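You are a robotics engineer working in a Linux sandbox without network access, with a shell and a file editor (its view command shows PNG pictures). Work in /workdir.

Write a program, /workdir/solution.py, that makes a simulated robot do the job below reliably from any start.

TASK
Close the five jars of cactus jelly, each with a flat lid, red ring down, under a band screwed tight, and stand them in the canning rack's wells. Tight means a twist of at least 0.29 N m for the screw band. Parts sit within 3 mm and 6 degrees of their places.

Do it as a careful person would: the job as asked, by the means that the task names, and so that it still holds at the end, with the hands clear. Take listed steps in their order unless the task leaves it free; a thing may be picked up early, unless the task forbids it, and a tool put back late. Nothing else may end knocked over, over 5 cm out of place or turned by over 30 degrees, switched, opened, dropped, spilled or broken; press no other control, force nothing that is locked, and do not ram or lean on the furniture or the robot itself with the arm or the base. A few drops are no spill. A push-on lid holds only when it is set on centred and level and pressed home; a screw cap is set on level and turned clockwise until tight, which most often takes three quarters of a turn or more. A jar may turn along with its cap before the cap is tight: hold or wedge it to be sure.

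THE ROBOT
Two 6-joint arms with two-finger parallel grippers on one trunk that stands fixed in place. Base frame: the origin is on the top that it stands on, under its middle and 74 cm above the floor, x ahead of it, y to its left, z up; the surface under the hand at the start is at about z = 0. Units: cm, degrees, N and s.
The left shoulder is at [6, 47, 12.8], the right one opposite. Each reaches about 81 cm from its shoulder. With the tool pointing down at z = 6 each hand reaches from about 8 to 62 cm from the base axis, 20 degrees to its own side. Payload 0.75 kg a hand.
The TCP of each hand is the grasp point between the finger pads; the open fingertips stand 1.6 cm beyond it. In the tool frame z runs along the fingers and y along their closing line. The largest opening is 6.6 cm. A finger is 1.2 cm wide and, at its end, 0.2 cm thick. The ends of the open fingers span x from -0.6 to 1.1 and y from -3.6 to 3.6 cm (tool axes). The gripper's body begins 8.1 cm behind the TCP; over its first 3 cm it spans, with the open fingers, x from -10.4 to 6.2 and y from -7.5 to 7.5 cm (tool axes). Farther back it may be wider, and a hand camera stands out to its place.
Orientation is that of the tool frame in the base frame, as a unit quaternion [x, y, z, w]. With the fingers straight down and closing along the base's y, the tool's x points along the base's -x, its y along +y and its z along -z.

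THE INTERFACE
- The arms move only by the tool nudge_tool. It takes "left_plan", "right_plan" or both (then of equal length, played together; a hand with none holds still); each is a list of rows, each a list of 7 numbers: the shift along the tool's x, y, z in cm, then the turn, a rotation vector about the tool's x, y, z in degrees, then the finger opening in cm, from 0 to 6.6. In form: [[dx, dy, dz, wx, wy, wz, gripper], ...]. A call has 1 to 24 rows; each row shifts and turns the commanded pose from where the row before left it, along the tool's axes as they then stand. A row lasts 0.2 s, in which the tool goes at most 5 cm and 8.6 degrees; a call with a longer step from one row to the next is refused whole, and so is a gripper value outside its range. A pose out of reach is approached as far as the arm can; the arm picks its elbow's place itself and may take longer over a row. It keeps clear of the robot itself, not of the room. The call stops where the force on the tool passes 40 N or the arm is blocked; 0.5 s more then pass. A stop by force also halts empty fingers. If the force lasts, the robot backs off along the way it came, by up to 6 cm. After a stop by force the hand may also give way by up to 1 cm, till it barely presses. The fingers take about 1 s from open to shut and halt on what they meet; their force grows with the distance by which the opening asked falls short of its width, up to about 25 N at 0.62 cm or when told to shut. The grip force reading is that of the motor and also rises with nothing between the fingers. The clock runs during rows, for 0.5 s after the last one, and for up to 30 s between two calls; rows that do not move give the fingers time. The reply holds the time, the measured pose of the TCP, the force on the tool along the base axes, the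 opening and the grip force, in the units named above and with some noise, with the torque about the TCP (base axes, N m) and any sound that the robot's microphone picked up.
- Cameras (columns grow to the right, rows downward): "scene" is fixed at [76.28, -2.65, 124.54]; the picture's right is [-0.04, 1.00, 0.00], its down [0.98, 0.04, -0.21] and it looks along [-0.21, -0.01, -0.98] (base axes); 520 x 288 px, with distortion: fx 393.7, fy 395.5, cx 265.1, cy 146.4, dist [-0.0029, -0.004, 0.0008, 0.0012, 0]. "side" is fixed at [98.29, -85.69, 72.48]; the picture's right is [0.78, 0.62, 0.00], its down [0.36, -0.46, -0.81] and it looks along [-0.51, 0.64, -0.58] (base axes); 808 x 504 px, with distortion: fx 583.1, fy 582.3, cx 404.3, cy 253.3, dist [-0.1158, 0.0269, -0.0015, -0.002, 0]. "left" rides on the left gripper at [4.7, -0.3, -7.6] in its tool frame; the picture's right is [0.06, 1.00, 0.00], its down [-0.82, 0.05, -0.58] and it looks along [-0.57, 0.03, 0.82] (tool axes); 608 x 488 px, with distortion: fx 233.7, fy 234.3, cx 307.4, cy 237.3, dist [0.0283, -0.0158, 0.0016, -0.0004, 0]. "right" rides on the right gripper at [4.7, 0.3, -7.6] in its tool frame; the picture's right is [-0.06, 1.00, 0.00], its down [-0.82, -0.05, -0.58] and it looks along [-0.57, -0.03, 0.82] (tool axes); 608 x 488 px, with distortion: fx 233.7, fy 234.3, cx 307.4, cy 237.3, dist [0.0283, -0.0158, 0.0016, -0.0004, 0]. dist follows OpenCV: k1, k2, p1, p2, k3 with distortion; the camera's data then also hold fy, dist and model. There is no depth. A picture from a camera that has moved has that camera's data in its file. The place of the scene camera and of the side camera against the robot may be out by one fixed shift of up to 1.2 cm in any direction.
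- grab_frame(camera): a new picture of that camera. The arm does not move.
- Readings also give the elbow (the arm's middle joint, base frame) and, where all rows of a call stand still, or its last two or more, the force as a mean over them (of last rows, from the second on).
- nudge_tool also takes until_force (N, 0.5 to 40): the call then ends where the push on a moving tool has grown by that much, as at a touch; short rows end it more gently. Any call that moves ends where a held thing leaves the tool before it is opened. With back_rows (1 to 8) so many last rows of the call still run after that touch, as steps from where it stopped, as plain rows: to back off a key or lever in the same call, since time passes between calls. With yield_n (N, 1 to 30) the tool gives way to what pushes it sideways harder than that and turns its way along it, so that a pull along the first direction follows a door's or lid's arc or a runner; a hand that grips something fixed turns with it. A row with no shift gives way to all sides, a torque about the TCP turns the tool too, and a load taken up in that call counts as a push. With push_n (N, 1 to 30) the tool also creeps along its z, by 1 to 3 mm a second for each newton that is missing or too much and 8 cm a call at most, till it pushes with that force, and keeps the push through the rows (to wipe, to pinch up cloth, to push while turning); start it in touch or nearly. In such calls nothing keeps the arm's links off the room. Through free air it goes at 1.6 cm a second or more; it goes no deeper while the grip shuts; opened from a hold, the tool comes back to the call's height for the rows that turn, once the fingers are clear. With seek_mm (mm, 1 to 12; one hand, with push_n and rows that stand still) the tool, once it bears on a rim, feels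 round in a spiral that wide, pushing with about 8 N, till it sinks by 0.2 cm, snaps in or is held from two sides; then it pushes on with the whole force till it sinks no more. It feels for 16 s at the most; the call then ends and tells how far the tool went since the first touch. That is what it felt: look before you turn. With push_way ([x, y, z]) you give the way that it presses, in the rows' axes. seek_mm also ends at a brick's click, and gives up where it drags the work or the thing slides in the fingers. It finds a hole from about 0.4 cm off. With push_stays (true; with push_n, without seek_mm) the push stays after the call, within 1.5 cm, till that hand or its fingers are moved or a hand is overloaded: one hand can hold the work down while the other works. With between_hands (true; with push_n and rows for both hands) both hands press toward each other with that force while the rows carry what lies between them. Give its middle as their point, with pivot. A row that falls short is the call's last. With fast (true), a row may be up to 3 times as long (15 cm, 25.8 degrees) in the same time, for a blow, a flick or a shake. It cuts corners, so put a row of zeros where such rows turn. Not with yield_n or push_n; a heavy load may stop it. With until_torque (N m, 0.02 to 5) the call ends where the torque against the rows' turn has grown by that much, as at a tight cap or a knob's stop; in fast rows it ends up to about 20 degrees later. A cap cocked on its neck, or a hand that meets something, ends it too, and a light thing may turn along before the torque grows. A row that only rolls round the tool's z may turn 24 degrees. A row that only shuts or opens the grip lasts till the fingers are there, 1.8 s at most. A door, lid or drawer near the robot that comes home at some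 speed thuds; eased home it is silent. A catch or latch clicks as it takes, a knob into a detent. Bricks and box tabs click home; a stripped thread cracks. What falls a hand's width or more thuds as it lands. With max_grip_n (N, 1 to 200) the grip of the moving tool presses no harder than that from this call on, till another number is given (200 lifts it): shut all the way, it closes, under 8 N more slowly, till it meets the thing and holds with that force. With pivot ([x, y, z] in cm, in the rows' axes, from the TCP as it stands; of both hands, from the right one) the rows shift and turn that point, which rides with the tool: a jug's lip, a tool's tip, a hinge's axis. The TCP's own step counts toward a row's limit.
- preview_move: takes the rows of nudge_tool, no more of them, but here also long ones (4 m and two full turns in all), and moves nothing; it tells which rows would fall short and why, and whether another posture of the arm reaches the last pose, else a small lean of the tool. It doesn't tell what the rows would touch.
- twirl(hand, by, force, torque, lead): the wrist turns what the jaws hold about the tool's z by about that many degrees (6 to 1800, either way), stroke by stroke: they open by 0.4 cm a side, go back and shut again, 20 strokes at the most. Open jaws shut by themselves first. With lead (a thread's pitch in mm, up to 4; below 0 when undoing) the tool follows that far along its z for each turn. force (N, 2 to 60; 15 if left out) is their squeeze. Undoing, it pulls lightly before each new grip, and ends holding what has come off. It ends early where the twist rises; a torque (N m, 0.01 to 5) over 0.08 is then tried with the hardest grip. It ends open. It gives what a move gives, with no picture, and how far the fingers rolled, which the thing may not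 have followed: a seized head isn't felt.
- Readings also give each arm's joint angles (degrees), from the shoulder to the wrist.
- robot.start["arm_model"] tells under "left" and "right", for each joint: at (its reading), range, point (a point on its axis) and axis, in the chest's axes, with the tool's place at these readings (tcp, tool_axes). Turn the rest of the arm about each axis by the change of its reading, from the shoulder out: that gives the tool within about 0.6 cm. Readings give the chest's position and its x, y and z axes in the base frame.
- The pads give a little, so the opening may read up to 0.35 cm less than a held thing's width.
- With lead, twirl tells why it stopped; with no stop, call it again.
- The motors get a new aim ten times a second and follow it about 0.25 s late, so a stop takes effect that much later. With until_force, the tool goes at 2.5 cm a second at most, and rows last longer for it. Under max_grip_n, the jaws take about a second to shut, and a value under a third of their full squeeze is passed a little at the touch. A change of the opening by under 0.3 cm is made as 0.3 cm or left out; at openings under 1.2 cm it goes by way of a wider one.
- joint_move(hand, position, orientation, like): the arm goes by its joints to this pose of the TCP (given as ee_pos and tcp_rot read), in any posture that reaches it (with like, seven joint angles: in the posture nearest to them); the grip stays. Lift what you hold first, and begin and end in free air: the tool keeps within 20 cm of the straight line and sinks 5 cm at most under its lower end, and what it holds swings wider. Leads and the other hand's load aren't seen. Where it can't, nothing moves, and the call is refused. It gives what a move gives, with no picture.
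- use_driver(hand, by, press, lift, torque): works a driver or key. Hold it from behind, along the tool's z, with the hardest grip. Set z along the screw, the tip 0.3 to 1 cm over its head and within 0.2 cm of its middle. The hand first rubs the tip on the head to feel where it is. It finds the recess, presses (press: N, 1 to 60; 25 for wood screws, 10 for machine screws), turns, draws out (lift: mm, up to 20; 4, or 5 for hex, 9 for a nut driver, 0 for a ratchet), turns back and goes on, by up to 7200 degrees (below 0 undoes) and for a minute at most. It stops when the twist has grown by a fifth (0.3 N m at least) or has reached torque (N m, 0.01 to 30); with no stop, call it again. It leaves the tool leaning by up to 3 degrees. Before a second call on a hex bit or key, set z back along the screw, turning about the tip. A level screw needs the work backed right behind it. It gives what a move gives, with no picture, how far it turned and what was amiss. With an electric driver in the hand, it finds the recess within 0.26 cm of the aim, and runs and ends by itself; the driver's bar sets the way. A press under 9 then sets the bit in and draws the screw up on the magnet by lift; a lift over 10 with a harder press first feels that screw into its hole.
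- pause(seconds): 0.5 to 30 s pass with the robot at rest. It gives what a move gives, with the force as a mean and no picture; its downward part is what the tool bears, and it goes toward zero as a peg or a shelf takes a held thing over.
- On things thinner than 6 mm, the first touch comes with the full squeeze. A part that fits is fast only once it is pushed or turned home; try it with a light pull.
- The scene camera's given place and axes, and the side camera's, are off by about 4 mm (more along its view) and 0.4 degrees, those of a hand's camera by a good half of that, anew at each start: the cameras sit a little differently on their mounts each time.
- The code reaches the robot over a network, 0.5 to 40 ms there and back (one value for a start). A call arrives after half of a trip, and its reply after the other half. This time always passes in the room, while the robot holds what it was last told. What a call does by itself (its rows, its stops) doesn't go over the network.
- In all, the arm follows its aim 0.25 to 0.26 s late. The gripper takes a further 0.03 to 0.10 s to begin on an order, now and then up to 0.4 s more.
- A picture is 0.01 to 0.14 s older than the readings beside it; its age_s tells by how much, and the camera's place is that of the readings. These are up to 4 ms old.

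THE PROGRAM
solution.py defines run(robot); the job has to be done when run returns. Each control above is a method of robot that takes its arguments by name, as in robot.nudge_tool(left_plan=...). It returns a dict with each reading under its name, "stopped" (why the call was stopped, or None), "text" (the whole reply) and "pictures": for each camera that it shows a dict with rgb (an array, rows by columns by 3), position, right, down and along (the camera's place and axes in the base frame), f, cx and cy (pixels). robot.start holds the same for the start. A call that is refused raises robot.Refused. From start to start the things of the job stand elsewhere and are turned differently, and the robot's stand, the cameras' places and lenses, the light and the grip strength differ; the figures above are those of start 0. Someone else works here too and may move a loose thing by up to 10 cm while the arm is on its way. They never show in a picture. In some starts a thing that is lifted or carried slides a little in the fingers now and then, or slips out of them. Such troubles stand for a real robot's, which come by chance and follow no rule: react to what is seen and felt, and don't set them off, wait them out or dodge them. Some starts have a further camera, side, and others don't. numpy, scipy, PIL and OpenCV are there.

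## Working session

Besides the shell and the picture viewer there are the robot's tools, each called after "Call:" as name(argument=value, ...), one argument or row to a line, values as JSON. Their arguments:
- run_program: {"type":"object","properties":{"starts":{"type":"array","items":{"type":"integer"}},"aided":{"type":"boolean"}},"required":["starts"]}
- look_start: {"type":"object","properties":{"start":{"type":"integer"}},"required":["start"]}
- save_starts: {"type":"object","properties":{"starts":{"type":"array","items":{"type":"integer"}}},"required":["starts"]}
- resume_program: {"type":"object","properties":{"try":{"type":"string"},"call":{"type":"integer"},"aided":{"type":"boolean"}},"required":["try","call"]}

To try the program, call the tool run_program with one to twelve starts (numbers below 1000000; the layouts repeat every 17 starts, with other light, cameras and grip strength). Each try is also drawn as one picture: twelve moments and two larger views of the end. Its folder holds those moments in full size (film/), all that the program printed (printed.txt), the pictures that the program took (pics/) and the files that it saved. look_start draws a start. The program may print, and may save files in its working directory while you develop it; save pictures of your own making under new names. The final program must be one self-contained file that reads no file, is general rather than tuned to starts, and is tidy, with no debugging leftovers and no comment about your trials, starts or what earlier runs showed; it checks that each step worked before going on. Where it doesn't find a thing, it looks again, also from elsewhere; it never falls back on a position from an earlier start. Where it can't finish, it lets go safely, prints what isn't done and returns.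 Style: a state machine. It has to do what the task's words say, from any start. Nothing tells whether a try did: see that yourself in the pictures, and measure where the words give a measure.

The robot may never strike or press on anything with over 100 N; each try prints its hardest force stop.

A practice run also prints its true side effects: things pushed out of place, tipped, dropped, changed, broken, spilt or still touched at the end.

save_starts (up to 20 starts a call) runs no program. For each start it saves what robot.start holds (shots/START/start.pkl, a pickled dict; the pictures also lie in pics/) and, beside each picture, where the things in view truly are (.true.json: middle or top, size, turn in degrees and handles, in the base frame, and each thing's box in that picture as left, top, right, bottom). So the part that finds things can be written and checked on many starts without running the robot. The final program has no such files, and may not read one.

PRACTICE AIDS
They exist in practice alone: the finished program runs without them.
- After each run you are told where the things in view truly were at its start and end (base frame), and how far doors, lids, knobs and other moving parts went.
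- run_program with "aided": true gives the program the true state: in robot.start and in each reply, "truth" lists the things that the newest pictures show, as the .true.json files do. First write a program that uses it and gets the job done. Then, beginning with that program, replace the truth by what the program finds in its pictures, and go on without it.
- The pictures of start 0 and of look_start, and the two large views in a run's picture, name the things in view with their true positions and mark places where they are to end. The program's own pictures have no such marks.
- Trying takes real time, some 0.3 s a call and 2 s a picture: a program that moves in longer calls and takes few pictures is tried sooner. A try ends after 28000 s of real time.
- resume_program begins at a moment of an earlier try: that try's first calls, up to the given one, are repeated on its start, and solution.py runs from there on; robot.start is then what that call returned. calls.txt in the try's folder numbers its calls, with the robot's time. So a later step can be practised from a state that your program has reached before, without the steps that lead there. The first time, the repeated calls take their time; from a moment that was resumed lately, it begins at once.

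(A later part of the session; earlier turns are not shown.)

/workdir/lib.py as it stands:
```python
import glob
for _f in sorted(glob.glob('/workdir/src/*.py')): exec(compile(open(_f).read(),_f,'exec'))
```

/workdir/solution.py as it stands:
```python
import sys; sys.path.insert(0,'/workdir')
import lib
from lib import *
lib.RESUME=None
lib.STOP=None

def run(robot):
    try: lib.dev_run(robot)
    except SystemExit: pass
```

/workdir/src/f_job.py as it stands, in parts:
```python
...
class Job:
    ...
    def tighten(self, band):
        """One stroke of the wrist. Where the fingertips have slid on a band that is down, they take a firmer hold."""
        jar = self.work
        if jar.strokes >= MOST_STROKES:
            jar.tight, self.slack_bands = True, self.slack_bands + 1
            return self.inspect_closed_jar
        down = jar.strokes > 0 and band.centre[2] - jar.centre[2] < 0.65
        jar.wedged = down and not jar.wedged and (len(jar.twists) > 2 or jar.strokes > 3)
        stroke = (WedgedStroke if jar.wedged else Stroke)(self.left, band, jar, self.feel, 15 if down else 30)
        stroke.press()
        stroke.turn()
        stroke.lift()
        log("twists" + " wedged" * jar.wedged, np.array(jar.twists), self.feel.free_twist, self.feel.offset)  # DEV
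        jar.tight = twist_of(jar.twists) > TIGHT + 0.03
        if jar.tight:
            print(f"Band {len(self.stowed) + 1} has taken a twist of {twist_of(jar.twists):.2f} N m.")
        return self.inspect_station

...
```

```bash
cd /workdir; cp w/clean_126.py solution.py; sed -i 's/" wedged" \* jar.wedged/" wedged" * int(jar.wedged)/' src/f_job.py; grep -h "^[0-9]* slide" runs/128_*/log.txt | head -30; awk '$1>=1040 && $1<=1540' runs/128_start276/log.txt | grep -v "  roll" | cut -c1-200
```

```text
283 slide [-0.49  0.77 -1.08] 3.5 q 0.68 0.48 pitch 32 6.21
322 slide [-0.32 -0.38 -1.39] 1.6 q 0.44 0.55 pitch 32 6.21
545 slide [-0.04  0.15 -1.42] 4.0 q 0.58 0.58 pitch 32 6.22
582 slide [ 0.86  0.57 -0.58] 0.8 q 0.67 0.58 pitch 32 6.19
786 slide [ 1.05 -0.49  0.62] 2.0 q 0.58 0.59 pitch 44 6.18
985 slide [ 0.33 -0.21 -0.88] 7.3 q 0.76 0.52 pitch 31 6.14
356 slide [ 1.04 -1.36 -1.42] 1.5 q 0.53 0.63 pitch 44 6.19
394 slide [ 0.87  0.69 -2.38] 4.7 q 0.41 0.52 pitch 44 6.24
627 slide [ 0.32 -0.23 -0.66] 8.8 q 0.63 0.53 pitch 43 6.19
671 slide [ 0.11 -0.02 -0.01] 1.5 q 0.55 0.54 pitch 32 6.24
1023 slide [ 0.49 -0.97 -1.56] 1.5 q 0.49 0.53 pitch 43 6.16
1059 slide [ 0.82  0.85 -2.38] 3.8 q 0.37 0.53 pitch 44 6.21
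1493 slide [ 0.87 -1.12 -1.47] 4.0 q 0.67 0.58 pitch 43 6.19
1509 slide [ 0.57 -1.02  1.06] 5.2 q 0.55 0.72 pitch 48 6.55
1524 slide [ 0.3  -1.25  0.89] 4.2 q 0.53 0.68 pitch 48 6.55
1538 slide [-0.06 -1.32  0.84] 4.9 q 0.53 0.69 pitch 48 6.58
1553 slide [ 0.   -1.32  0.79] 4.0 q 0.56 0.69 pitch 47 6.58
1567 slide [ 0.24 -0.21  0.75] 3.9 q 0.67 0.63 pitch 48 6.58
1579 slide [-0.14  0.26 -0.03] 1.1 q 0.62 0.64 pitch 46 6.55
1594 slide [ 0.64 -1.11 -0.14] 4.2 q 0.50 0.73 pitch 46 6.55
1607 slide [ 0.62 -1.24 -0.08] 3.3 q 0.51 0.75 pitch 46 6.55
1619 slide [ 0.57 -1.31  0.04] 2.7 q 0.48 0.77 pitch 46 6.55
1631 slide [ 0.37 -0.33  0.07] 3.0 q 0.54 0.68 pitch 46 6.55
1643 slide [ 0.48 -1.29  0.09] 3.2 q 0.56 0.76 pitch 47 6.55
1042 well 0 [54.76 -4.18  3.65] moved [-0.14 -0.19  0.  ] [ 0.   -0.    0.12] {0: 0.63}
1046 closed [-0.1  -0.23  0.07] q 0.72 1.00
1048 closed [0.02 0.06 0.01] q 0.76 0.72
1055 at [-0.06 -0.05 -0.  ] [0.5 0.7 2.3]
1057 == stow t 1593 real 1971
1057   ! little room right 1.00
1057 route 0.0 False 4 0.03
1059 slide [ 0.82  0.85 -2.38] 3.8 q 0.37 0.53 pitch 44 6.21
1062 probe [0.08 0.07 0.  ] foot [ 0.06 -0.19 -1.78] F [-0.3  0.  -0.5] 6.21
1063 down [0.03 0.05 0.06] F [-0.1  0.7  2.7]
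1070 == inspect_closed_jar t 1610 real 1999
1072 work shows band off 0.21 rise 0.56 lean 1.1
1072 top band [55.02 -4.23 10.96] lean 1.1 q 0.82 1.00 | true [55.1, -4.0, 10.0] d [-0.09 -0.24  0.13] tilt 0
1072 plan [('0.00', 0, 'r', 32), ('0.33', 2, 'l', 44), ('0.41', 1, 'l', 32)]
1074 == next_step t 1618 real 2009
1074 == take_jar t 1618 real 2009
1076 examine jar [ 43.2  -47.66  10.57] lean 1.1 q 0.98 1.00 | true [43.3, -47.5, 5.8] d [-0.13 -0.08 -0.03] tilt 0
1080 examine jar [ 43.13 -47.63  10.63] lean 1.9 q 0.63 1.00 | true [43.3, -47.5, 5.8] d [-0.27 -0.01  0.03] tilt 0
1089 at [-0.13  0.18 -0.06] [-0.4  1.   2.7]
1092 hold jar q 0.61 0.56 moved [-0.07 -0.05  0.07] 0.9 w 6.21 33.0 ahead/up [-1.63  2.03] True
1092 hold jar [ 43.39 -47.86  13.98] lean 0.6 q 0.61 0.56 | true [43.6, -47.7, 9.1] d [-0.2  -0.11  0.08] tilt 1
1092 == bring_jar t 1640 real 2026
1092 route 6.2 True 11 0.22
1103 hold jar q 0.52 0.58 moved [-0.08 -0.04 -0.02] 0.5 w 6.21 33.1 ahead/up [-1.7   2.02] True
1103 hold jar [38.04 10.24 13.44] lean 0.4 q 0.52 0.58 | true [38.1, 10.6, 8.4] d [-0.05 -0.33  0.24] tilt 1
1113 == next_step t 1676 real 2063
1113 == inspect_station t 1676 real 2063
1116 work shows jar off 0.25 rise 0.07 lean 1.6
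1116 top jar [38.19 10.48 10.67] lean 1.6 q 0.84 1.00 | true [38.2, 10.6, 5.8] d [ 0.03 -0.25  0.07] tilt 0
1116 == take_lid t 1684 real 2069
1118 examine lid [62.93 31.17  2.79] lean 0.2 q 0.65 1.00 | true [62.9, 31.2, 2.4] d [ 0.03 -0.03  0.21] tilt 0
1123 at [-0.16  0.03 -0.06] [10.3 -2.3 -3.3]
1126 hold lid q 0.33 0.81 moved [ 0.18  0.   -0.11] 1.0 w 6.29 8.5 ahead/up [-1.26  1.19] True
1126 hold lid q 0.34 0.81 moved [ 0.17  0.01 -0.11] 0.9 w 6.29 8.5 ahead/up [-1.27  1.19] True
1126 hold lid q 0.34 0.81 moved [ 0.17  0.01 -0.11] 0.9 w 6.29 8.5 ahead/up [-1.27  1.19] True
1126 hold lid [63.42 31.06  5.92] lean 1.5 q 0.34 0.81 | true [63.3, 31.1, 5.6] d [ 0.12 -0.04  0.14] tilt 0
1126 == set_lid t 1697 real 2083
1129 hold lid q 0.56 0.80 moved [-0.1  -0.03  0.06] 0.9 w 6.29 8.3 ahead/up [-1.29  1.27] True
1129 hold lid [38.46 10.1  14.92] lean 0.6 q 0.56 0.80 | true [38.5, 10.3, 14.7] d [-0.04 -0.2   0.04] tilt 1
1129 under it [-0.05  0.02  0.04] q 0.68 0.66
1136 above [-0.02 -0.02  0.02]
1137 lowered [ 0.12 -0.02  0.33] [-0.7 -0.7  5.3]
1142 == inspect_station t 1716 real 2107
1145 work shows lid off 0.10 rise 0.15 lean 0.8
1145 top lid [38.25 10.5  10.82] lean 0.8 q 0.82 1.00 | true [38.3, 10.7, 10.6] d [-0.05 -0.2   0.04] tilt 0
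1145 == take_band t 1719 real 2110
1147 examine band [38.66 43.9   2.83] lean 0.6 q 0.78 1.00 | true [38.7, 43.9, 1.8] d [-0.04  0.01  0.2 ] tilt 0
1153 hold band q 0.82 0.59 moved [-0.15  0.03 -0.  ] 0.5 w 0.83 33.2 ahead/up [0.26 0.53] True
1153 hold band [38.56 43.94  5.78] lean 0.4 q 0.82 0.59 | true [38.7, 44.0, 4.8] d [-0.14 -0.06  0.15] tilt 1
1153 == set_band t 1729 real 2119
1158 hold band q 0.86 0.58 moved [-0.01 -0.14 -0.02] 1.5 w 0.83 32.7 ahead/up [0.36 0.52] True
1158 hold band [39.27  9.34 14.93] lean 1.8 q 0.86 0.58 | true [39.4, 9.5, 14.2] d [-0.13 -0.13 -0.1 ] tilt 0
1158 under it [-0.05  0.    0.15] q 0.73 0.36
1165 above [-0.07  0.12 -0.09]
1166 lowered [-0.13  0.16 -0.16] [-0.1  2.1  2. ]
1167 hold band q 0.78 0.58 moved [0.01 0.01 0.03] 0.7 w 0.83 33.5 ahead/up [0.35 0.5 ] True
1167 hold band [38.08 10.68 11.84] lean 1.2 q 0.78 0.58 | true [38.2, 10.8, 11.1] d [-0.12 -0.11 -0.09] tilt 1
1167 set [0. 0. 0.] [-0.11  0.18  1.17] 1.2 [-0.1  2.1  2. ]
1170 == inspect_station t 1747 real 2140
1173 work shows band off 0.02 rise 0.94 lean 0.7
1173 top band [38.2  10.52 11.61] lean 0.7 q 0.69 1.00 | true [38.2, 10.6, 10.8] d [-0.01 -0.07 -0.02] tilt 0
1173 == tighten t 1750 real 2143
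1177 band [-0.06 -0.04 -0.03] 0.7150537634408602
1200 twists [] 0.12006693850501972 [0.08 0.28 0.  ]
1200 == inspect_station t 1794 real 2205
1204 work shows band off 0.28 rise 0.51 lean 0.2
1204 top band [38.01 10.73 11.18] lean 0.2 q 0.78 1.00 | true [38.1, 10.8, 10.4] d [-0.09 -0.07 -0.05] tilt 0
1204 == tighten t 1803 real 2213
1208 band [-0.04 -0.07  0.02] 0.7663043478260869
1229 twists [] 0.12006693850501972 [0.08 0.28 0.  ]
1229 == inspect_station t 1840 real 2269
1232 work shows band off 0.63 rise 0.39 lean 0.7
1232 top band [38.   11.36 11.06] lean 0.7 q 0.73 1.00 | true [38.1, 11.5, 10.2] d [-0.1  -0.15  0.03] tilt 0
1232 == tighten t 1844 real 2272
1235 band [-0.   -0.06 -0.06] 0.7297297297297297
1247 twists [0.14 0.22] 0.12006693850501972 [0.08 0.28 0.  ]
1247 == inspect_station t 1867 real 2301
1251 work shows band off 0.04 rise 0.38 lean 0.6
1251 top band [38.04 11.38 11.05] lean 0.6 q 0.74 1.00 | true [38.1, 11.5, 10.2] d [-0.06 -0.13  0.02] tilt 0
1251 == tighten t 1876 real 2308
1254 band [-0.03 -0.07 -0.05] 0.745945945945946
1267 twists [0.14 0.22 0.23 0.28 0.18 0.24 0.17] 0.12006693850501972 [0.08 0.28 0.  ]
1267 == inspect_station t 1902 real 2343
1270 work shows band off 0.04 rise 0.38 lean 0.8
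1270 top band [38.07 11.39 11.05] lean 0.8 q 0.78 1.00 | true [38.2, 11.5, 10.2] d [-0.13 -0.12  0.02] tilt 0
1270 == tighten t 1907 real 2348
1274 band [-0.01 -0.06 -0.05] 0.7608695652173914
1290 twists wedged [0.14 0.22 0.23 0.28 0.18 0.24 0.17 0.21 0.13] 0.12006693850501972 [0.08 0.28 0.  ]
1290 == inspect_station t 1941 real 2399
1294 work shows band off 0.20 rise 0.38 lean 0.7
1294 top band [37.89 11.47 11.04] lean 0.7 q 0.74 1.00 | true [38.0, 11.6, 10.2] d [-0.11 -0.14  0.01] tilt 0
1294 == tighten t 1950 real 2406
1298 band [-0.05 -0.05 -0.04] 0.7513513513513513
1314 twists [0.14 0.22 0.23 0.28 0.18 0.24 0.17 0.21 0.13 0.3  0.22 0.16 0.17] 0.12006693850501972 [0.08 0.28 0.  ]
1314 == inspect_station t 1978 real 2439
1318 work shows band off 0.08 rise 0.39 lean 0.7
1318 top band [37.96 11.51 11.06] lean 0.7 q 0.74 1.00 | true [38.0, 11.6, 10.2] d [-0.04 -0.1   0.03] tilt 0
1318 == tighten t 1986 real 2445
1322 band [-0.03 -0.07 -0.03] 0.7650273224043715
1334 twists wedged [0.14 0.22 0.23 0.28 0.18 0.24 0.17 0.21 0.13 0.3  0.22 0.16 0.17] 0.12006693850501972 [0.08 0.28 0.  ]
1334 == inspect_station t 2016 real 2486
1338 work shows band off 0.07 rise 0.40 lean 0.7
1338 top band [37.9  11.48 11.07] lean 0.7 q 0.77 1.00 | true [38.0, 11.6, 10.2] d [-0.11 -0.13  0.04] tilt 0
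1338 == tighten t 2024 real 2493
1341 band [-0.05 -0.08 -0.05] 0.75
1363 twists [0.14 0.22 0.23 0.28 0.18 0.24 0.17 0.21 0.13 0.3  0.22 0.16 0.17 0.22 0.25 0.21 0.28 0.25 0.24 0.21 0.26 0.25 0.31] 0.12006693850501972 [0.08 0.28 0.  ]
1363 == inspect_station t 2061 real 2543
1366 work shows band off 0.04 rise 0.40 lean 0.5
1366 top band [37.91 11.44 11.06] lean 0.5 q 0.78 1.00 | true [38.0, 11.6, 10.2] d [-0.09 -0.16  0.03] tilt 0
1366 == tighten t 2066 real 2547
1370 band [-0.02 -0.06 -0.05] 0.7391304347826086
1383 twists wedged [0.14 0.22 0.23 0.28 0.18 0.24 0.17 0.21 0.13 0.3  0.22 0.16 0.17 0.22 0.25 0.21 0.28 0.25 0.24 0.21 0.26 0.25 0.31] 0.12006693850501972 [0.08 0.28 0.  ]
1383 == inspect_station t 2094 real 2586
1387 work shows band off 0.06 rise 0.42 lean 0.7
1387 top band [37.87 11.48 11.08] lean 0.7 q 0.76 1.00 | true [38.0, 11.6, 10.2] d [-0.14 -0.13  0.05] tilt 0
1387 == tighten t 2103 real 2593
1390 band [-0.   -0.05 -0.08] 0.7526881720430108
1412 twists [0.14 0.22 0.23 0.28 0.18 0.24 0.17 0.21 0.13 0.3  0.22 0.16 0.17 0.22 0.25 0.21 0.28 0.25 0.24 0.21 0.26 0.25 0.31 0.23 0.28 0.24 0.25 0.27 0.24 0.28 0.25 0.3  0.27] 0.12006693850501972 [
1412 == inspect_station t 2140 real 2644
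1415 work shows band off 0.03 rise 0.41 lean 0.7
1415 top band [37.9  11.49 11.07] lean 0.7 q 0.74 1.00 | true [38.0, 11.6, 10.2] d [-0.1  -0.12  0.04] tilt 0
1415 == tighten t 2145 real 2648
1418 band [-0.03 -0.09 -0.04] 0.7431693989071039
1432 twists wedged [0.14 0.22 0.23 0.28 0.18 0.24 0.17 0.21 0.13 0.3  0.22 0.16 0.17 0.22 0.25 0.21 0.28 0.25 0.24 0.21 0.26 0.25 0.31 0.23 0.28 0.24 0.25 0.27 0.24 0.28 0.25 0.3  0.27] 0.120066938505
1432 == inspect_station t 2172 real 2682
1436 work shows band off 0.03 rise 0.39 lean 0.6
1436 top band [37.87 11.49 11.06] lean 0.6 q 0.74 1.00 | true [37.9, 11.6, 10.2] d [-0.03 -0.12  0.03] tilt 0
1436 == tighten t 2181 real 2689
1440 band [-0.05 -0.09 -0.04] 0.7405405405405405
1462 twists [0.14 0.22 0.23 0.28 0.18 0.24 0.17 0.21 0.13 0.3  0.22 0.16 0.17 0.22 0.25 0.21 0.28 0.25 0.24 0.21 0.26 0.25 0.31 0.23 0.28 0.24 0.25 0.27 0.24 0.28 0.25 0.3  0.27 0.29 0.26 0.19 0.24 0.
1462 == inspect_station t 2218 real 2736
1465 work shows band off 0.04 rise 0.44 lean 0.7
1465 top band [37.85 11.46 11.1 ] lean 0.7 q 0.75 1.00 | true [37.9, 11.6, 10.2] d [-0.06 -0.15  0.07] tilt 0
1465 == tighten t 2223 real 2740
1465 == inspect_closed_jar t 2223 real 2740
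1467 work shows band off 0.02 rise 0.40 lean 0.6
1467 top band [37.84 11.44 11.07] lean 0.6 q 0.76 1.00 | true [37.9, 11.6, 10.2] d [-0.06 -0.17  0.04] tilt 0
1467 plan [('0.33', 2, 'l', 44), ('0.41', 1, 'l', 32)]
1467 == take_closed_jar t 2225 real 2744
1469 well 2 [39.77 -8.74  3.65] moved [0.12 0.22 0.  ] [-0.  -0.   0.1] {1: 0.46, 2: 0.68}
1473 closed [-0.12  0.02  0.06] q 0.70 1.00
1477 closed [ 0.07 -0.02 -0.08] q 0.72 0.69
1487 at [-0.   -0.11  0.06] [ 0.8 -0.5  2.9]
1489 == stow t 2251 real 2768
1489   ! little room left 1.24
1489 route 0.0 False 4 0.76
1493 slide [ 0.87 -1.12 -1.47] 4.0 q 0.67 0.58 pitch 43 6.19
1496 probe [ 0.05 -0.09  0.  ] foot [ 0.19 -0.05 -1.15] F [-0.2 -0.4 -0.8] 6.19
1497 down [ 0.37 -0.53  1.57] F [ 0.  -1.6  5.8]
1506 Trouble: the closed jar has stayed in the fingers
1506 == regroup t 2273 real 2813
1507 == bring_jar t 2275 real 2816
1507 route 0.0 False 4 0.84
1509 slide [ 0.57 -1.02  1.06] 5.2 q 0.55 0.72 pitch 48 6.55
1521 Trouble: the closed jar has stayed in the fingers
1521 == regroup t 2294 real 2847
1522 == bring_jar t 2296 real 2851
1522 route 0.0 False 4 3.38
1524 slide [ 0.3  -1.25  0.89] 4.2 q 0.53 0.68 pitch 48 6.55
1535 Trouble: the closed jar has stayed in the fingers
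1535 == regroup t 2311 real 2876
1536 == bring_jar t 2313 real 2881
1536 route 0.0 False 4 3.38
1538 slide [-0.06 -1.32  0.84] 4.9 q 0.53 0.69 pitch 48 6.58
```

View /workdir/runs/128_start276/film.png

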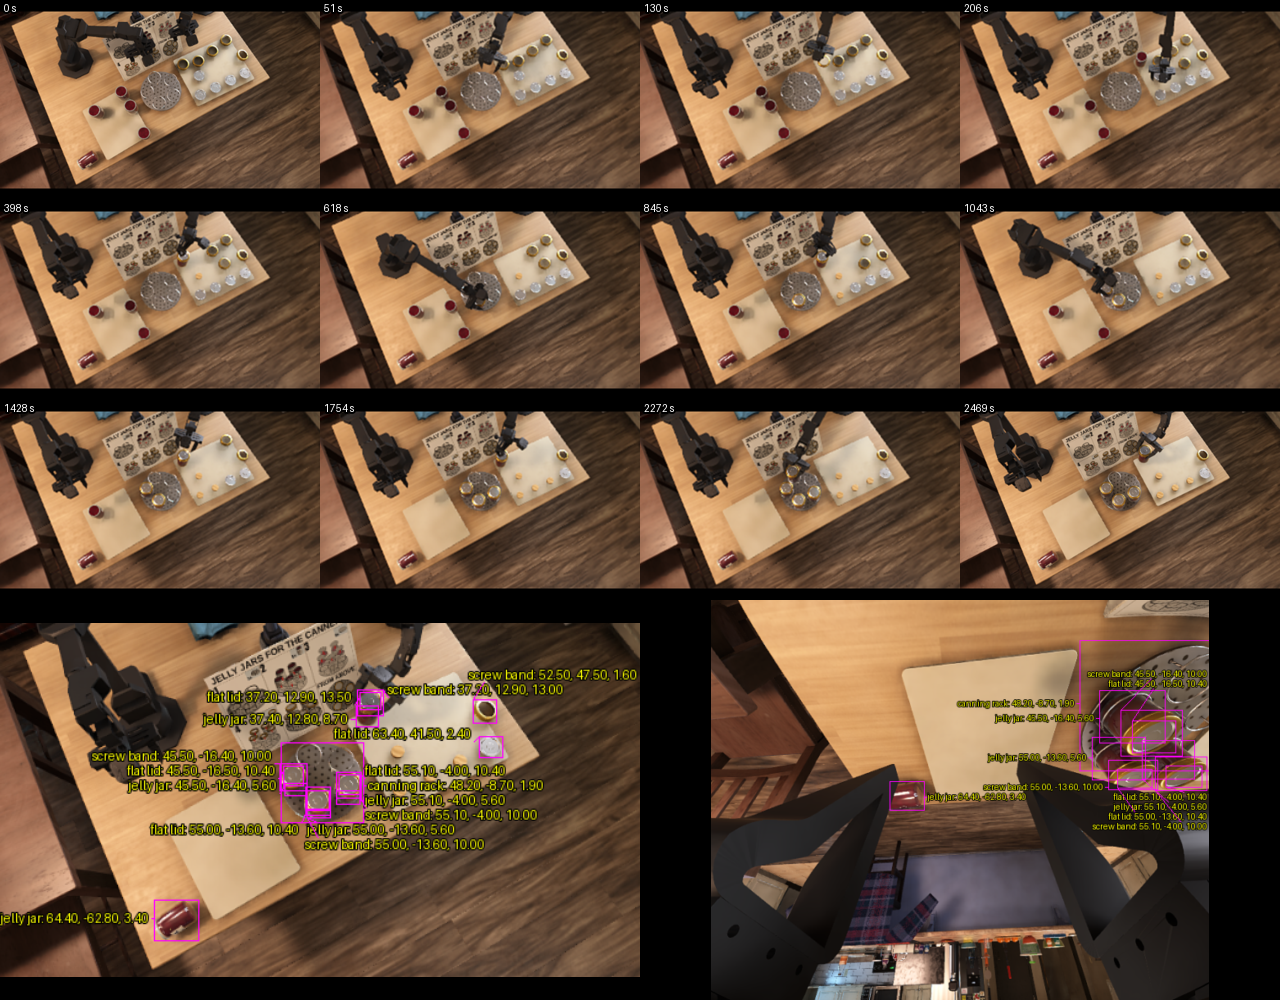

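```bash
cd /workdir && cmp solution.py w/clean_126.py && echo same; wc -l solution.py; ls src old | head -50; diff -r src old/src_126 | head -150
```

```text
same
2580 solution.py
old:
c_arm_057.py
exp.py
f_job_057.py
src_062
src_071
src_074
src_080
src_082
src_086
src_091
src_093
src_095
src_109
src_114
src_125
src_126
src_pre088
src_v0

src:
a_base.py
b_vision.py
c_arm.py
d_find.py
e_room.py
f_job.py
z_dev.py
diff -r src/b_vision.py old/src_126/b_vision.py
71,79d70
<     def shrunk(self, by):
<         """The same picture with fewer pixels, for things that are very near."""
<         twin = copy.copy(self)
<         twin.image, clear = (cv2.resize(np.float32(layer), None, fx=1 / by, fy=1 / by, interpolation=cv2.INTER_AREA)
<                              for layer in (self.image, self.clear))
<         twin.clear, twin.slope_cache = np.uint8(clear > 0.9), {}
<         twin.focal, twin.middle = self.focal / by, (self.middle + 0.5) / by - 0.5
<         return twin
< 
diff -r src/f_job.py old/src_126/f_job.py
348,359d347
<     def measure_slide(self, arm, shot):
<         """A closed jar hangs too near the camera to be measured, till it slides down between the fingers and shows its top."""
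<         shot, jar = shot.shrunk(4), arm.carried
<         tops = [Part("band", jar.centre - down * jar.normal, jar.normal) for down in np.arange(0.0, 4.3, 0.7)]
<         for reach in (0.8, 0.5):
<             tops = [locate(shot, "band", top.centre, top.normal, reach, reach, 8.0) for top in tops]
<         top = max(tops, key=lambda top: top.quality * min(top.shown, 0.5))
<         log("slide", top.centre - jar.centre, "%.1f q %.2f %.2f" % (top.lean, top.quality, top.shown), "pitch %.0f" % angle_between(shot.tool[1][:, 2], -UP), arm.width)  # DEV
<         if seen := top.quality > 0.58 and top.shown > 0.5 and top.lean < 15:
<             arm.hold(Part(jar.kind, top.centre, top.normal), arm.load)
<         return seen
< 
587c575
<         if (self.measure_slide if kind == "closed jar" else self.measure_hold)(arm, arm.look()):
---
>         if kind != "closed jar" and self.measure_hold(arm, arm.look()):
1080c1068
<         log("twists" + " wedged" * int(jar.wedged), np.array(jar.twists), self.feel.free_twist, self.feel.offset)  # DEV
---
>         log("twists" + " wedged" * jar.wedged, np.array(jar.twists), self.feel.free_twist, self.feel.offset)  # DEV
1160c1148
<         ring = wells_of(self.room.rack)[well]
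---
>         ring, foot = wells_of(self.room.rack)[well], arm.held.foot
1163,1164c1151
<         arm.travel(arm.held.foot, ring + 3.2 * UP, levelled(grip.r, arm.held), exact=0.25)
<         self.measure_slide(arm, arm.look())
---
>         arm.travel(foot, ring + 3.2 * UP, levelled(grip.r, arm.held), exact=0.25)
1167,1168c1154,1155
<             arm.put(arm.held.foot, ring + beside + 0.8 * UP, levelled(arm.aim[1], arm.held), step=0.5, exact=0.07)
<             arm.put(arm.held.foot, ring + beside - 1.5 * UP, step=0.3, learn=False)
---
>             arm.put(foot, ring + beside + 0.8 * UP, step=0.5, exact=0.07)
>             arm.put(foot, ring + beside - 1.5 * UP, step=0.3, learn=False)
1171,1172d1157
<             if arm.carried.foot[2] > ring[2] - 0.7:
<                 self.measure_slide(arm, arm.look())
1178c1163
<             arm.put(arm.held.foot, ring + beside + 0.8 * UP, step=0.5, learn=False)
---
>             arm.put(foot, ring + beside + 0.8 * UP, step=0.5, learn=False)
1182c1167
<         arm.put(arm.held.foot, spot - 0.2 * UP, step=0.3, learn=False)
---
>         arm.put(foot, spot - 0.2 * UP, step=0.3, learn=False)
```

```bash
cd /workdir && sed -n 325,362p src/f_job.py; echo ......; sed -n 565,640p src/f_job.py; echo ......; sed -n 1100,1230p src/f_job.py
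```

```text
        raise Trouble(f"the {part.kind} is not where it was")

    def measure_hold(self, arm, shot):
        """Finds how a part sits in the fingers, where it may have slid or swivelled, and masks it in the picture."""
        (p, r), held, fits = shot.tool, arm.held, []
        guess = held.moved(p, r)
        searches = [partial(locate_held, shot, held, 0.6, 6), partial(locate_held, shot, held, 1.5, 36)]
        if held.kind in ("lid", "band"):
            searches.insert(0, lambda: locate(shot, held.kind, guess.centre, guess.normal, 1.2, 0.8, 10.0).moved(-r.T @ p, r.T))
        for search in searches:
            found = search()
            log("hold", found.kind, "q %.2f %.2f" % (found.quality, found.shown), "moved", r @ (found.centre - held.centre), "%.1f" % angle_between(found.normal, held.normal), "w", arm.width, arm.read("finger_force"), "ahead/up", ((r @ (found.centre - HEEL)) @ np.array([cross(r[:, 1], UP), UP]).T), arm.touches(found))  # DEV
            unmoved = size(found.centre - held.centre) < 0.35 and angle_between(found.normal, held.normal) < 4
            fits += [found] if seen_well(found, 0.45 if arm.load else 0.22 if unmoved else 0.34) and arm.touches(found) else []
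            if fits and fits[-1].quality > 0.45:
                break
        if fits:
            arm.held = max(fits, key=lambda fit: fit.quality - 0.07 * size(fit.centre - held.centre)
                           - 0.002 * angle_between(fit.normal, held.normal))
            tell(self, "hold", arm.held.moved(p, r))  # DEV
            shot.hide(arm.held.moved(p, r).outline(), 4)
        return bool(fits)

    def measure_slide(self, arm, shot):
        """A closed jar hangs too near the camera to be measured, till it slides down between the fingers and shows its top."""
        shot, jar = shot.shrunk(4), arm.carried
        tops = [Part("band", jar.centre - down * jar.normal, jar.normal) for down in np.arange(0.0, 4.3, 0.7)]
        for reach in (0.8, 0.5):
            tops = [locate(shot, "band", top.centre, top.normal, reach, reach, 8.0) for top in tops]
        top = max(tops, key=lambda top: top.quality * min(top.shown, 0.5))
        log("slide", top.centre - jar.centre, "%.1f q %.2f %.2f" % (top.lean, top.quality, top.shown), "pitch %.0f" % angle_between(shot.tool[1][:, 2], -UP), arm.width)  # DEV
        if seen := top.quality > 0.58 and top.shown > 0.5 and top.lean < 15:
            arm.hold(Part(jar.kind, top.centre, top.normal), arm.load)
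        return seen

    def check_hold(self, arm):
        shot = arm.look()
        if not (arm.gripping and (self.measure_hold(arm, shot) or arm.load)):
......
        if len(self.stowed) == WELLS:
            return self.finish
        for jar in sorted(self.loose("lying jar"), key=lambda jar: -jar.middle[1]):
            if not self.loose("jar") or jar.middle[1] > self.room.rack.origin[1] - RACK_RADIUS - 7:
                return partial(self.stand_up, jar)
        if not self.loose("jar"):
            return self.look_for_jars
        if self.left.held and self.left.held.kind == "band":
            return self.put_aside
        for band in self.bands_near(self.station):
            if not self.left.held:
                return partial(self.take_band, band, self.put_aside)
        crowded = any(apart(lid.centre, self.station) < 14 for lid in self.loose("lid"))
        return self.take_lid if crowded and not self.left.held else self.take_jar

    def set_down(self, arm, spot):
        """Stands what an arm holds on a spot and takes the hand away. Gives the part as it then stands."""
        def top(r):
            return spot - UP * ((np.vstack([arm.held.outline(), FINGER]) - arm.held.centre) @ r[2]).min()

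        kind, r = arm.held.kind, self.carrying_attitude(arm, spot)
        arm.travel(arm.held.centre, top(r) + 3 * UP, r)
        if (self.measure_slide if kind == "closed jar" else self.measure_hold)(arm, arm.look()):
            r = self.carrying_attitude(arm, spot)
        arm.put(arm.held.centre, top(r) + 0.6 * UP, r, step=0.8, exact=0.2)
        arm.put(arm.held.centre, top(r) + (0.1 - 0.09 * arm.load) * UP, step=0.25, learn=False)
        self.leave(arm, spot)
        return Part(kind, spot + BULK[kind][1] * UP)

    def leave(self, arm, spot=None):
        """Lets go of what has been set down, and takes the fingers off it the way they came."""
        held, load, ahead = arm.held, arm.load, unit(cross(arm.aim[1][:, 1], UP))
        if load:
            arm.load = 0.0
            arm.shift(0.1 * UP, learn=False)
        arm.let_go(2.0 if held.kind == "band" else OPEN)
        if held.kind == "closed jar":
            arm.shift(0.2 * ahead + 0.2 * UP, step=0.3, exact=0.2)
        if held.kind == "lid":
            arm.shift(-min(0.4, arm.pose[0][2] + arm.pose[1][2] @ HEEL - self.room.floor(arm.pose[0])) * UP, step=0.3, learn=False)
        arm.shift(1.5 * (ahead if held.kind == "lid" else UP), step=0.5, learn=False)
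        arm.shift((3.8 if held.kind == "closed jar" else 3.2) * UP, step=0.9)
        self.check_release(arm, held, load, spot)

    def check_release(self, arm, held, load, spot):
        """Shutting the fingers a little shows whether they have come away empty."""
        if held.kind != "band" and arm.fingers(5.6, force=LID_SQUEEZE) > 5.9:
            arm.held, arm.load = held, load
            if load:
                arm.fingers(5.0)
            raise Trouble(f"the {held.kind} has stayed in the fingers")
        if load:
            self.place_work(spot)
            arm.open()

    def put_aside(self):
        self.room.learn(self.set_down(self.make_way_for(self.left), self.free_spot(self.left)))
        return self.next_step

    # ------------------------------------------------------------ the open jar

    def look_for_jars(self):
        self.search(self.right)
        if not self.loose("jar") and not self.loose("lying jar"):
            self.lose(Part("jar", self.room.board.origin))
        return self.next_step

    def arms_by_distance(self, place):
        return sorted(self.arms, key=lambda arm: apart(arm.shoulder, place))

    def places_to_look(self):
        """Where the jar in work was last, where the scene camera sees jelly that no known jar holds, and the whole top."""
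        last = at_height(self.work.centre, 4)
        yield self.arms_by_distance(last)[0], last
        shot = self.open_scene()
        self.room.hide_card(shot)
......
        ways = [(arm, grip, pitch) for arm, pitch, yaw in itertools.product(self.arms, (44, 32, 54), range(0, 360, 72))
                for grip in root_grips(yaw, pitch, jar.normal, stops)]
        rooms = [min(self.room_for(arm, jar, grip, [self.work]), BERTH) - 0.3 * self.tried.count((arm, pitch)) for arm, grip, pitch in ways]
        arm, grip, pitch = ways[int(np.argmax(rooms))]
        log("askew", arm.hand, pitch, grip.r[:, 2], max(rooms))  # DEV
        if max(rooms) < -0.4:
            self.room.forget(self.work)
            return partial(self.push_clear, self.room.learn(Part("lying closed jar", jar.centre, jar.normal)))
        self.tried.append((arm, pitch))
        self.make_way_for(arm).open()
        self.lift_closed_jar(arm, grip, pitch)
        return partial(self.bring_jar, arm)

    def lift_closed_jar(self, arm, grip, pitch):
        jar = self.work.closed
        up, clear = jar.normal, max(jar.normal @ grip.r @ (ROOT - PAD), 0.0)
        for back, rise, reach, spare in ((6.0, 5.0, 2.0, []), (0.07 * (pitch - 30), max(2.5, 0.15 * pitch - 6.8), 0.8, [self.work])):
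            arm.travel(ROOT, jar.centre - back * grip.ahead + (clear + rise) * up, grip.r, spare, exact=0.15)
            band = locate(arm.look(), "band", jar.centre, up, reach, 0.4 * reach, 2.0)
            log("closed", band.centre - jar.centre, "q %.2f %.2f" % (band.quality, band.shown))  # DEV
            if not seen_well(band, 0.28 if spare and size(band.centre - jar.centre) < 0.45 else 0.4):
                raise Trouble("the closed jar is not where it was")
            jar.centre = band.centre
        arm.put(ROOT, jar.centre + (clear + 0.3) * up, step=0.7, exact=0.06)
        arm.put(ROOT, jar.centre + 0.3 * up, step=0.35, exact=0.1)
        arm.put(ROOT, jar.centre + grip.offset, step=0.3)
        log("at", arm.pose[0] + arm.pose[1] @ ROOT - jar.centre - grip.offset, arm.read("contact_force"))  # DEV
        if not 5.9 < arm.fingers(5.0) < 6.5:
            log("w", arm.width)  # DEV
            raise Trouble("the fingers have missed the closed jar")
        self.room.forget(self.work)
        arm.hold(jar, JAR_WEIGHT)
        arm.held.centre -= EY * arm.held.centre[1]
        arm.shift(4.2 * unit(up + UP), step=0.6)

    def check_rack(self, arm, well):
        """Measures the rack from where the hand will come to this well; if it has been moved, finds it again."""
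        room, free = self.room, [k for k in range(WELLS) if k not in self.stowed]
        for distance, pitch, yaw in ((19, 35, 0), (22, 40, 15), (16, 45, -15)):
            shot = arm.view(wells_of(room.rack)[well], distance, pitch, yaw=yaw + self.change)
            for jar in (self.work, *self.stowed.values()):
                shot.hide_ahead(jar.outline(), 3)
            wells = wells_in(shot, room.rack, free)
            if well in wells or len(wells) > 2:
                break
        else:
            self.move_rack(find_rack(arm.view(at_height(room.rack.origin, WELL_HEIGHT), 30, 20), room.rack, 11.0))
            raise Trouble("the well is not where it was")
        before = wells_of(room.rack)[well]  # DEV
        self.move_rack(rack_through({k: ring.centre for k, ring in wells.items()},
                                    [ring.quality * (2 if k == well else 1) for k, ring in wells.items()], room.rack))
        log("well", well, wells_of(room.rack)[well], "moved", wells_of(room.rack)[well] - before, well in wells and wells[well].centre - wells_of(room.rack)[well], {k: round(float(w.quality), 2) for k, w in wells.items()})  # DEV

    def move_rack(self, rack):
        self.room.rack = rack
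        for well, jar in self.stowed.items():
            jar.centre = self.jar_in(well).centre

    def stow(self, arm, well, pitch):
        """The jar hides its ring from the camera, so the hand feels whether it goes in, and tries beside if not."""
        ring = wells_of(self.room.rack)[well]
        with arm.unladen():
            grip = self.best_grip(arm, [self.jar_in(well)], lambda jar: root_grips(arm.facing(ring), pitch), [self.room.rack])[1]
        arm.travel(arm.held.foot, ring + 3.2 * UP, levelled(grip.r, arm.held), exact=0.25)
        self.measure_slide(arm, arm.look())
        for ahead, aside in ((0.1, 0), (0.6, 0), (-0.35, 0), (0.1, 0.55), (0.1, -0.55), (1.1, 0)):
            beside = ahead * grip.ahead + aside * cross(UP, grip.ahead)
            arm.put(arm.held.foot, ring + beside + 0.8 * UP, levelled(arm.aim[1], arm.held), step=0.5, exact=0.07)
            arm.put(arm.held.foot, ring + beside - 1.5 * UP, step=0.3, learn=False)
            if -0.7 < arm.carried.foot[2] - ring[2] < -0.3:
                arm.shift(-0.7 * UP, step=0.3, learn=False)
            if arm.carried.foot[2] > ring[2] - 0.7:
                self.measure_slide(arm, arm.look())
            log("probe", beside, "foot", arm.carried.foot - ring, "F", arm.read("contact_force"), arm.width)  # DEV
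            if arm.carried.foot[2] < ring[2] - 0.7:
                break
            if arm.carried.foot[2] > ring[2] + 0.5:
                raise Trouble("something is in the way above the ring")
            arm.put(arm.held.foot, ring + beside + 0.8 * UP, step=0.5, learn=False)
        else:
            raise Trouble("the jar does not go into its ring")
        spot = at_height(ring + beside + np.clip(arm.carried.foot - ring - beside, -0.2, 0.2), RACK_FLOOR)
        arm.put(arm.held.foot, spot - 0.2 * UP, step=0.3, learn=False)
        log("down", arm.carried.foot - spot, "F", arm.read("contact_force"))  # DEV
        self.leave(arm, spot)
        return self.inspect_closed_jar

    def inspect_closed_jar(self):
        """Sees where the closed jar stands. Once it is in its well, looks over the station for the next."""
        band = self.top_of_work(self.busy)[0]
        self.work.normal = band.normal if band.lean > 6 else UP
        self.work.centre = band.centre - (CLOSED_HEIGHT - JAR_HEIGHT) * self.work.normal
        if band.lean > 6:
            self.setbacks += 1
            return self.right_closed_jar if self.setbacks <= MOST_SETBACKS else self.finish
        stands_in = next((well for well in range(WELLS) if apart(band.centre, self.jar_in(well).centre) < 1.0
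                          and abs(band.centre[2] - self.jar_in(well).centre[2]) < 0.5), None)
        well, arm, pitch = self.plan(self.work.closed, stands_in)[0][1:]
        if well != stands_in:
            return partial(self.take_closed_jar, well, arm, pitch)
        self.stowed[well] = self.room.learn(self.jar_in(well))
        self.work, self.tried, self.setbacks = None, [], 0
        if len(self.stowed) < WELLS:
            self.notice(self.busy.view(self.station, 26, 20), ("lid", "band"))
        return self.next_step

    # ------------------------------------------------------------ troubles, and the end

    def recover(self, trouble):
        print("Trouble:", trouble)
        self.troubles, self.setbacks = self.troubles + 1, self.setbacks + 1
        if HALT: return None  # DEV
        if self.troubles > MOST_TROUBLES + 3 or self.setbacks > MOST_SETBACKS + 3:
            for arm in self.arms:
                arm.release()
            return self.report
        return self.regroup

    def regroup(self):
        """Gets the hands clear, finds out what they still hold, and picks the job up from there."""
        for arm in self.arms:
            if arm.held and not arm.gripping:
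                if arm.held.kind not in ("lid", "band") and self.work:
                    self.place_work(arm.carried.middle, lost=True)
                arm.held, arm.load = None, 0.0
            arm.withdraw()
        given_up = self.troubles > MOST_TROUBLES or self.setbacks > MOST_SETBACKS
        for arm in self.arms:
            if arm.held and arm.held.kind not in ("lid", "band"):
                self.work = self.work or Work(arm.carried.centre)
                arm.load = JAR_WEIGHT
```

```bash
cd /workdir && cat dv.sh; echo; cat src/z_dev.py | head -120; grep -h "slide" runs/128_start27*/printed.txt | head -60
```

```text
#!/bin/bash
# dv.sh [resume-run call] [STOP] [extra code] : writes the development stub
cat > /workdir/solution.py <<EOT
import sys; sys.path.insert(0,'/workdir')
import lib
from lib import *
lib.RESUME=$([ -n "$1" ] && [ "$1" != - ] && echo "('$1',$2)" || echo None)
lib.STOP=${3:-None}
$(printf "%b" "$4")
def run(robot):
    try: lib.dev_run(robot)
    except SystemExit: pass
EOT
cd /workdir && python -c "import runpy; runpy.run_path(\"solution.py\"); print(\"stub ok\")"

import pickle, time, glob as _glob  # DEV
np.set_printoptions(precision=2, suppress=True, linewidth=200)  # DEV
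RESUME, STOP, T0, LINK, SHOTS = None, None, time.time(), [None], []  # DEV
NAMES = {"lid": "flat lid", "band": "screw band", "jar": "jelly jar", "closed jar": "screw band", "lying jar": "jelly jar", "lying closed jar": "jelly jar"}  # DEV
def log(*a):  # DEV
    with open("log.txt", "a") as f: _print(LINK[0].count if LINK[0] else 0, *a, file=f)  # DEV
import builtins; _print = builtins.print  # DEV
def print(*a):  # DEV
    log(*a)  # DEV
    if not str(a[0]).startswith("  !"): _print(LINK[0].count if LINK[0] else 0, *a)  # DEV
def keep(arm, shot):  # DEV
    SHOTS.append((arm.link.count, arm.hand, shot.origin, shot.axes, shot.tool, shot.q, arm.width, shot.focal, shot.middle, shot.dist, arm.held and (arm.held.kind, arm.held.centre, arm.held.normal)))  # DEV
    pickle.dump(SHOTS, open("shots.pkl", "wb"))  # DEV
def nearest_true(link, name, at):  # DEV
    return min([t for t in link.truth or [] if t["name"] == name], key=lambda t: size(np.array(t["centre"]) - at), default=None)  # DEV
def tell(job, tag, part, fresh=False):  # DEV
    text = ""  # DEV
    if fresh and job.link.truth: job.link.call("grab_frame", camera="scene")  # DEV
    mid = part.centre - part.normal * {"lid": 0.18, "band": 0.83, "jar": 4.8, "lying jar": 4.8, "lying closed jar": 5.22, "closed jar": 0.83}[part.kind]  # DEV
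    t = nearest_true(job.link, NAMES[part.kind], mid)  # DEV
    if t: text = "| true %s d %s tilt %s" % (t["centre"], mid - t["centre"], t["tilt"])  # DEV
    log(tag, part.kind, part.centre, "lean %.1f q %.2f %.2f" % (part.lean, part.quality, part.shown), text)  # DEV
def angles(stroke):  # DEV
    link = stroke.arm.link  # DEV
    if not link.truth or not WATCH: return ""  # DEV
    link.call("grab_frame", camera="side" if "side" in WATCH else "scene")  # DEV
    j, b = nearest_true(link, "jelly jar", stroke.centre), nearest_true(link, "screw band", stroke.centre)  # DEV
    return "jar %s %s band %s %s" % (j["centre"], j["yaw"], b["centre"], b["yaw"])  # DEV
WATCH = ""  # DEV
def checkpoint(job, state):  # DEV
    LINK[0] = job.link  # DEV
    name = getattr(state, "func", state).__name__  # DEV
    log("==", name, "t %.0f real %.0f" % (job.link.reading["t"], time.time() - T0))  # DEV
    robot, reading = job.link.robot, job.link.reading  # DEV
    plays = [a.__dict__.pop("play", None) for a in (job.left, job.right)]  # DEV
    job.link.robot, job.link.reading = None, {k: v for k, v in reading.items() if k != "pictures"}  # DEV
    known = [a.known for a in (job.left, job.right)]  # DEV
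    job.left.known = job.right.known = (None, None)  # DEV
    pickle.dump((job, state), open("state_%d.pkl" % job.link.count, "wb"))  # DEV
    job.link.robot, job.link.reading = robot, reading  # DEV
    for a, play in zip((job.left, job.right), plays): a.__dict__.update({"play": play} if play else {})  # DEV
    if STOP and STOP(job, name): raise SystemExit  # DEV
COLD = None  # DEV
def cold_run(robot):  # DEV
    class First: start = pickle.load(open("/workdir/shots/%d/start.pkl" % COLD[0], "rb"))  # DEV
    job = Job(First)  # DEV
    job.link.robot, LINK[0] = robot, job.link  # DEV
    job.link.call("pause", seconds=0.5)  # DEV
    for arm in job.arms: arm.restart()  # DEV
    job.link.call("grab_frame", camera="scene")  # DEV
    job.work = Work(np.array(nearest_true(job.link, "jelly jar", COLD[1])["centre"]) + 4.8 * UP); job.room.parts.append(job.work); job.work.lost = COLD[2]  # DEV
    job.run(job.survey)  # DEV
def dev_run(robot):  # DEV
    if COLD: return cold_run(robot)  # DEV
    if not RESUME: return run(robot)  # DEV
    job, state = pickle.load(open(sorted(_glob.glob("/workdir/runs/%s*/state_%d.pkl" % RESUME))[0], "rb"))  # DEV
    job.link.robot, job.link.truth = robot, robot.start.get("truth")  # DEV
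    if not hasattr(job, "feel"): job.feel = Feel(); job.feel.twists = job.free_twists  # DEV
    if job.work and not hasattr(job.work, "twists"): job.work.twists, job.work.wedged = [], False  # DEV
    job.__dict__.setdefault("pushed_from", [])  # DEV
    if EDIT: state = EDIT(job) or state  # DEV
    job.run(state)  # DEV
EDIT, HALT, PROBES = None, False, None  # DEV
def trace(job, arm, kind):  # DEV
    inner = arm.play  # DEV
    def play(rows, **options):  # DEV
        inner(rows, **options)  # DEV
        F, (p, r) = arm.read("contact_force"), arm.pose  # DEV
        job.link.call("grab_frame", camera=arm.hand)  # DEV
        t = nearest_true(job.link, NAMES[kind], p)  # DEV
        log("   ~ corner", p + r @ HEEL, "F", F, "w", arm.width, arm.read("finger_force"), "rows", len(rows), t and (t["centre"], t["tilt"]), [u["centre"] for u in job.link.truth if "rack" in u["name"]])  # DEV
    arm.play = play  # DEV
```

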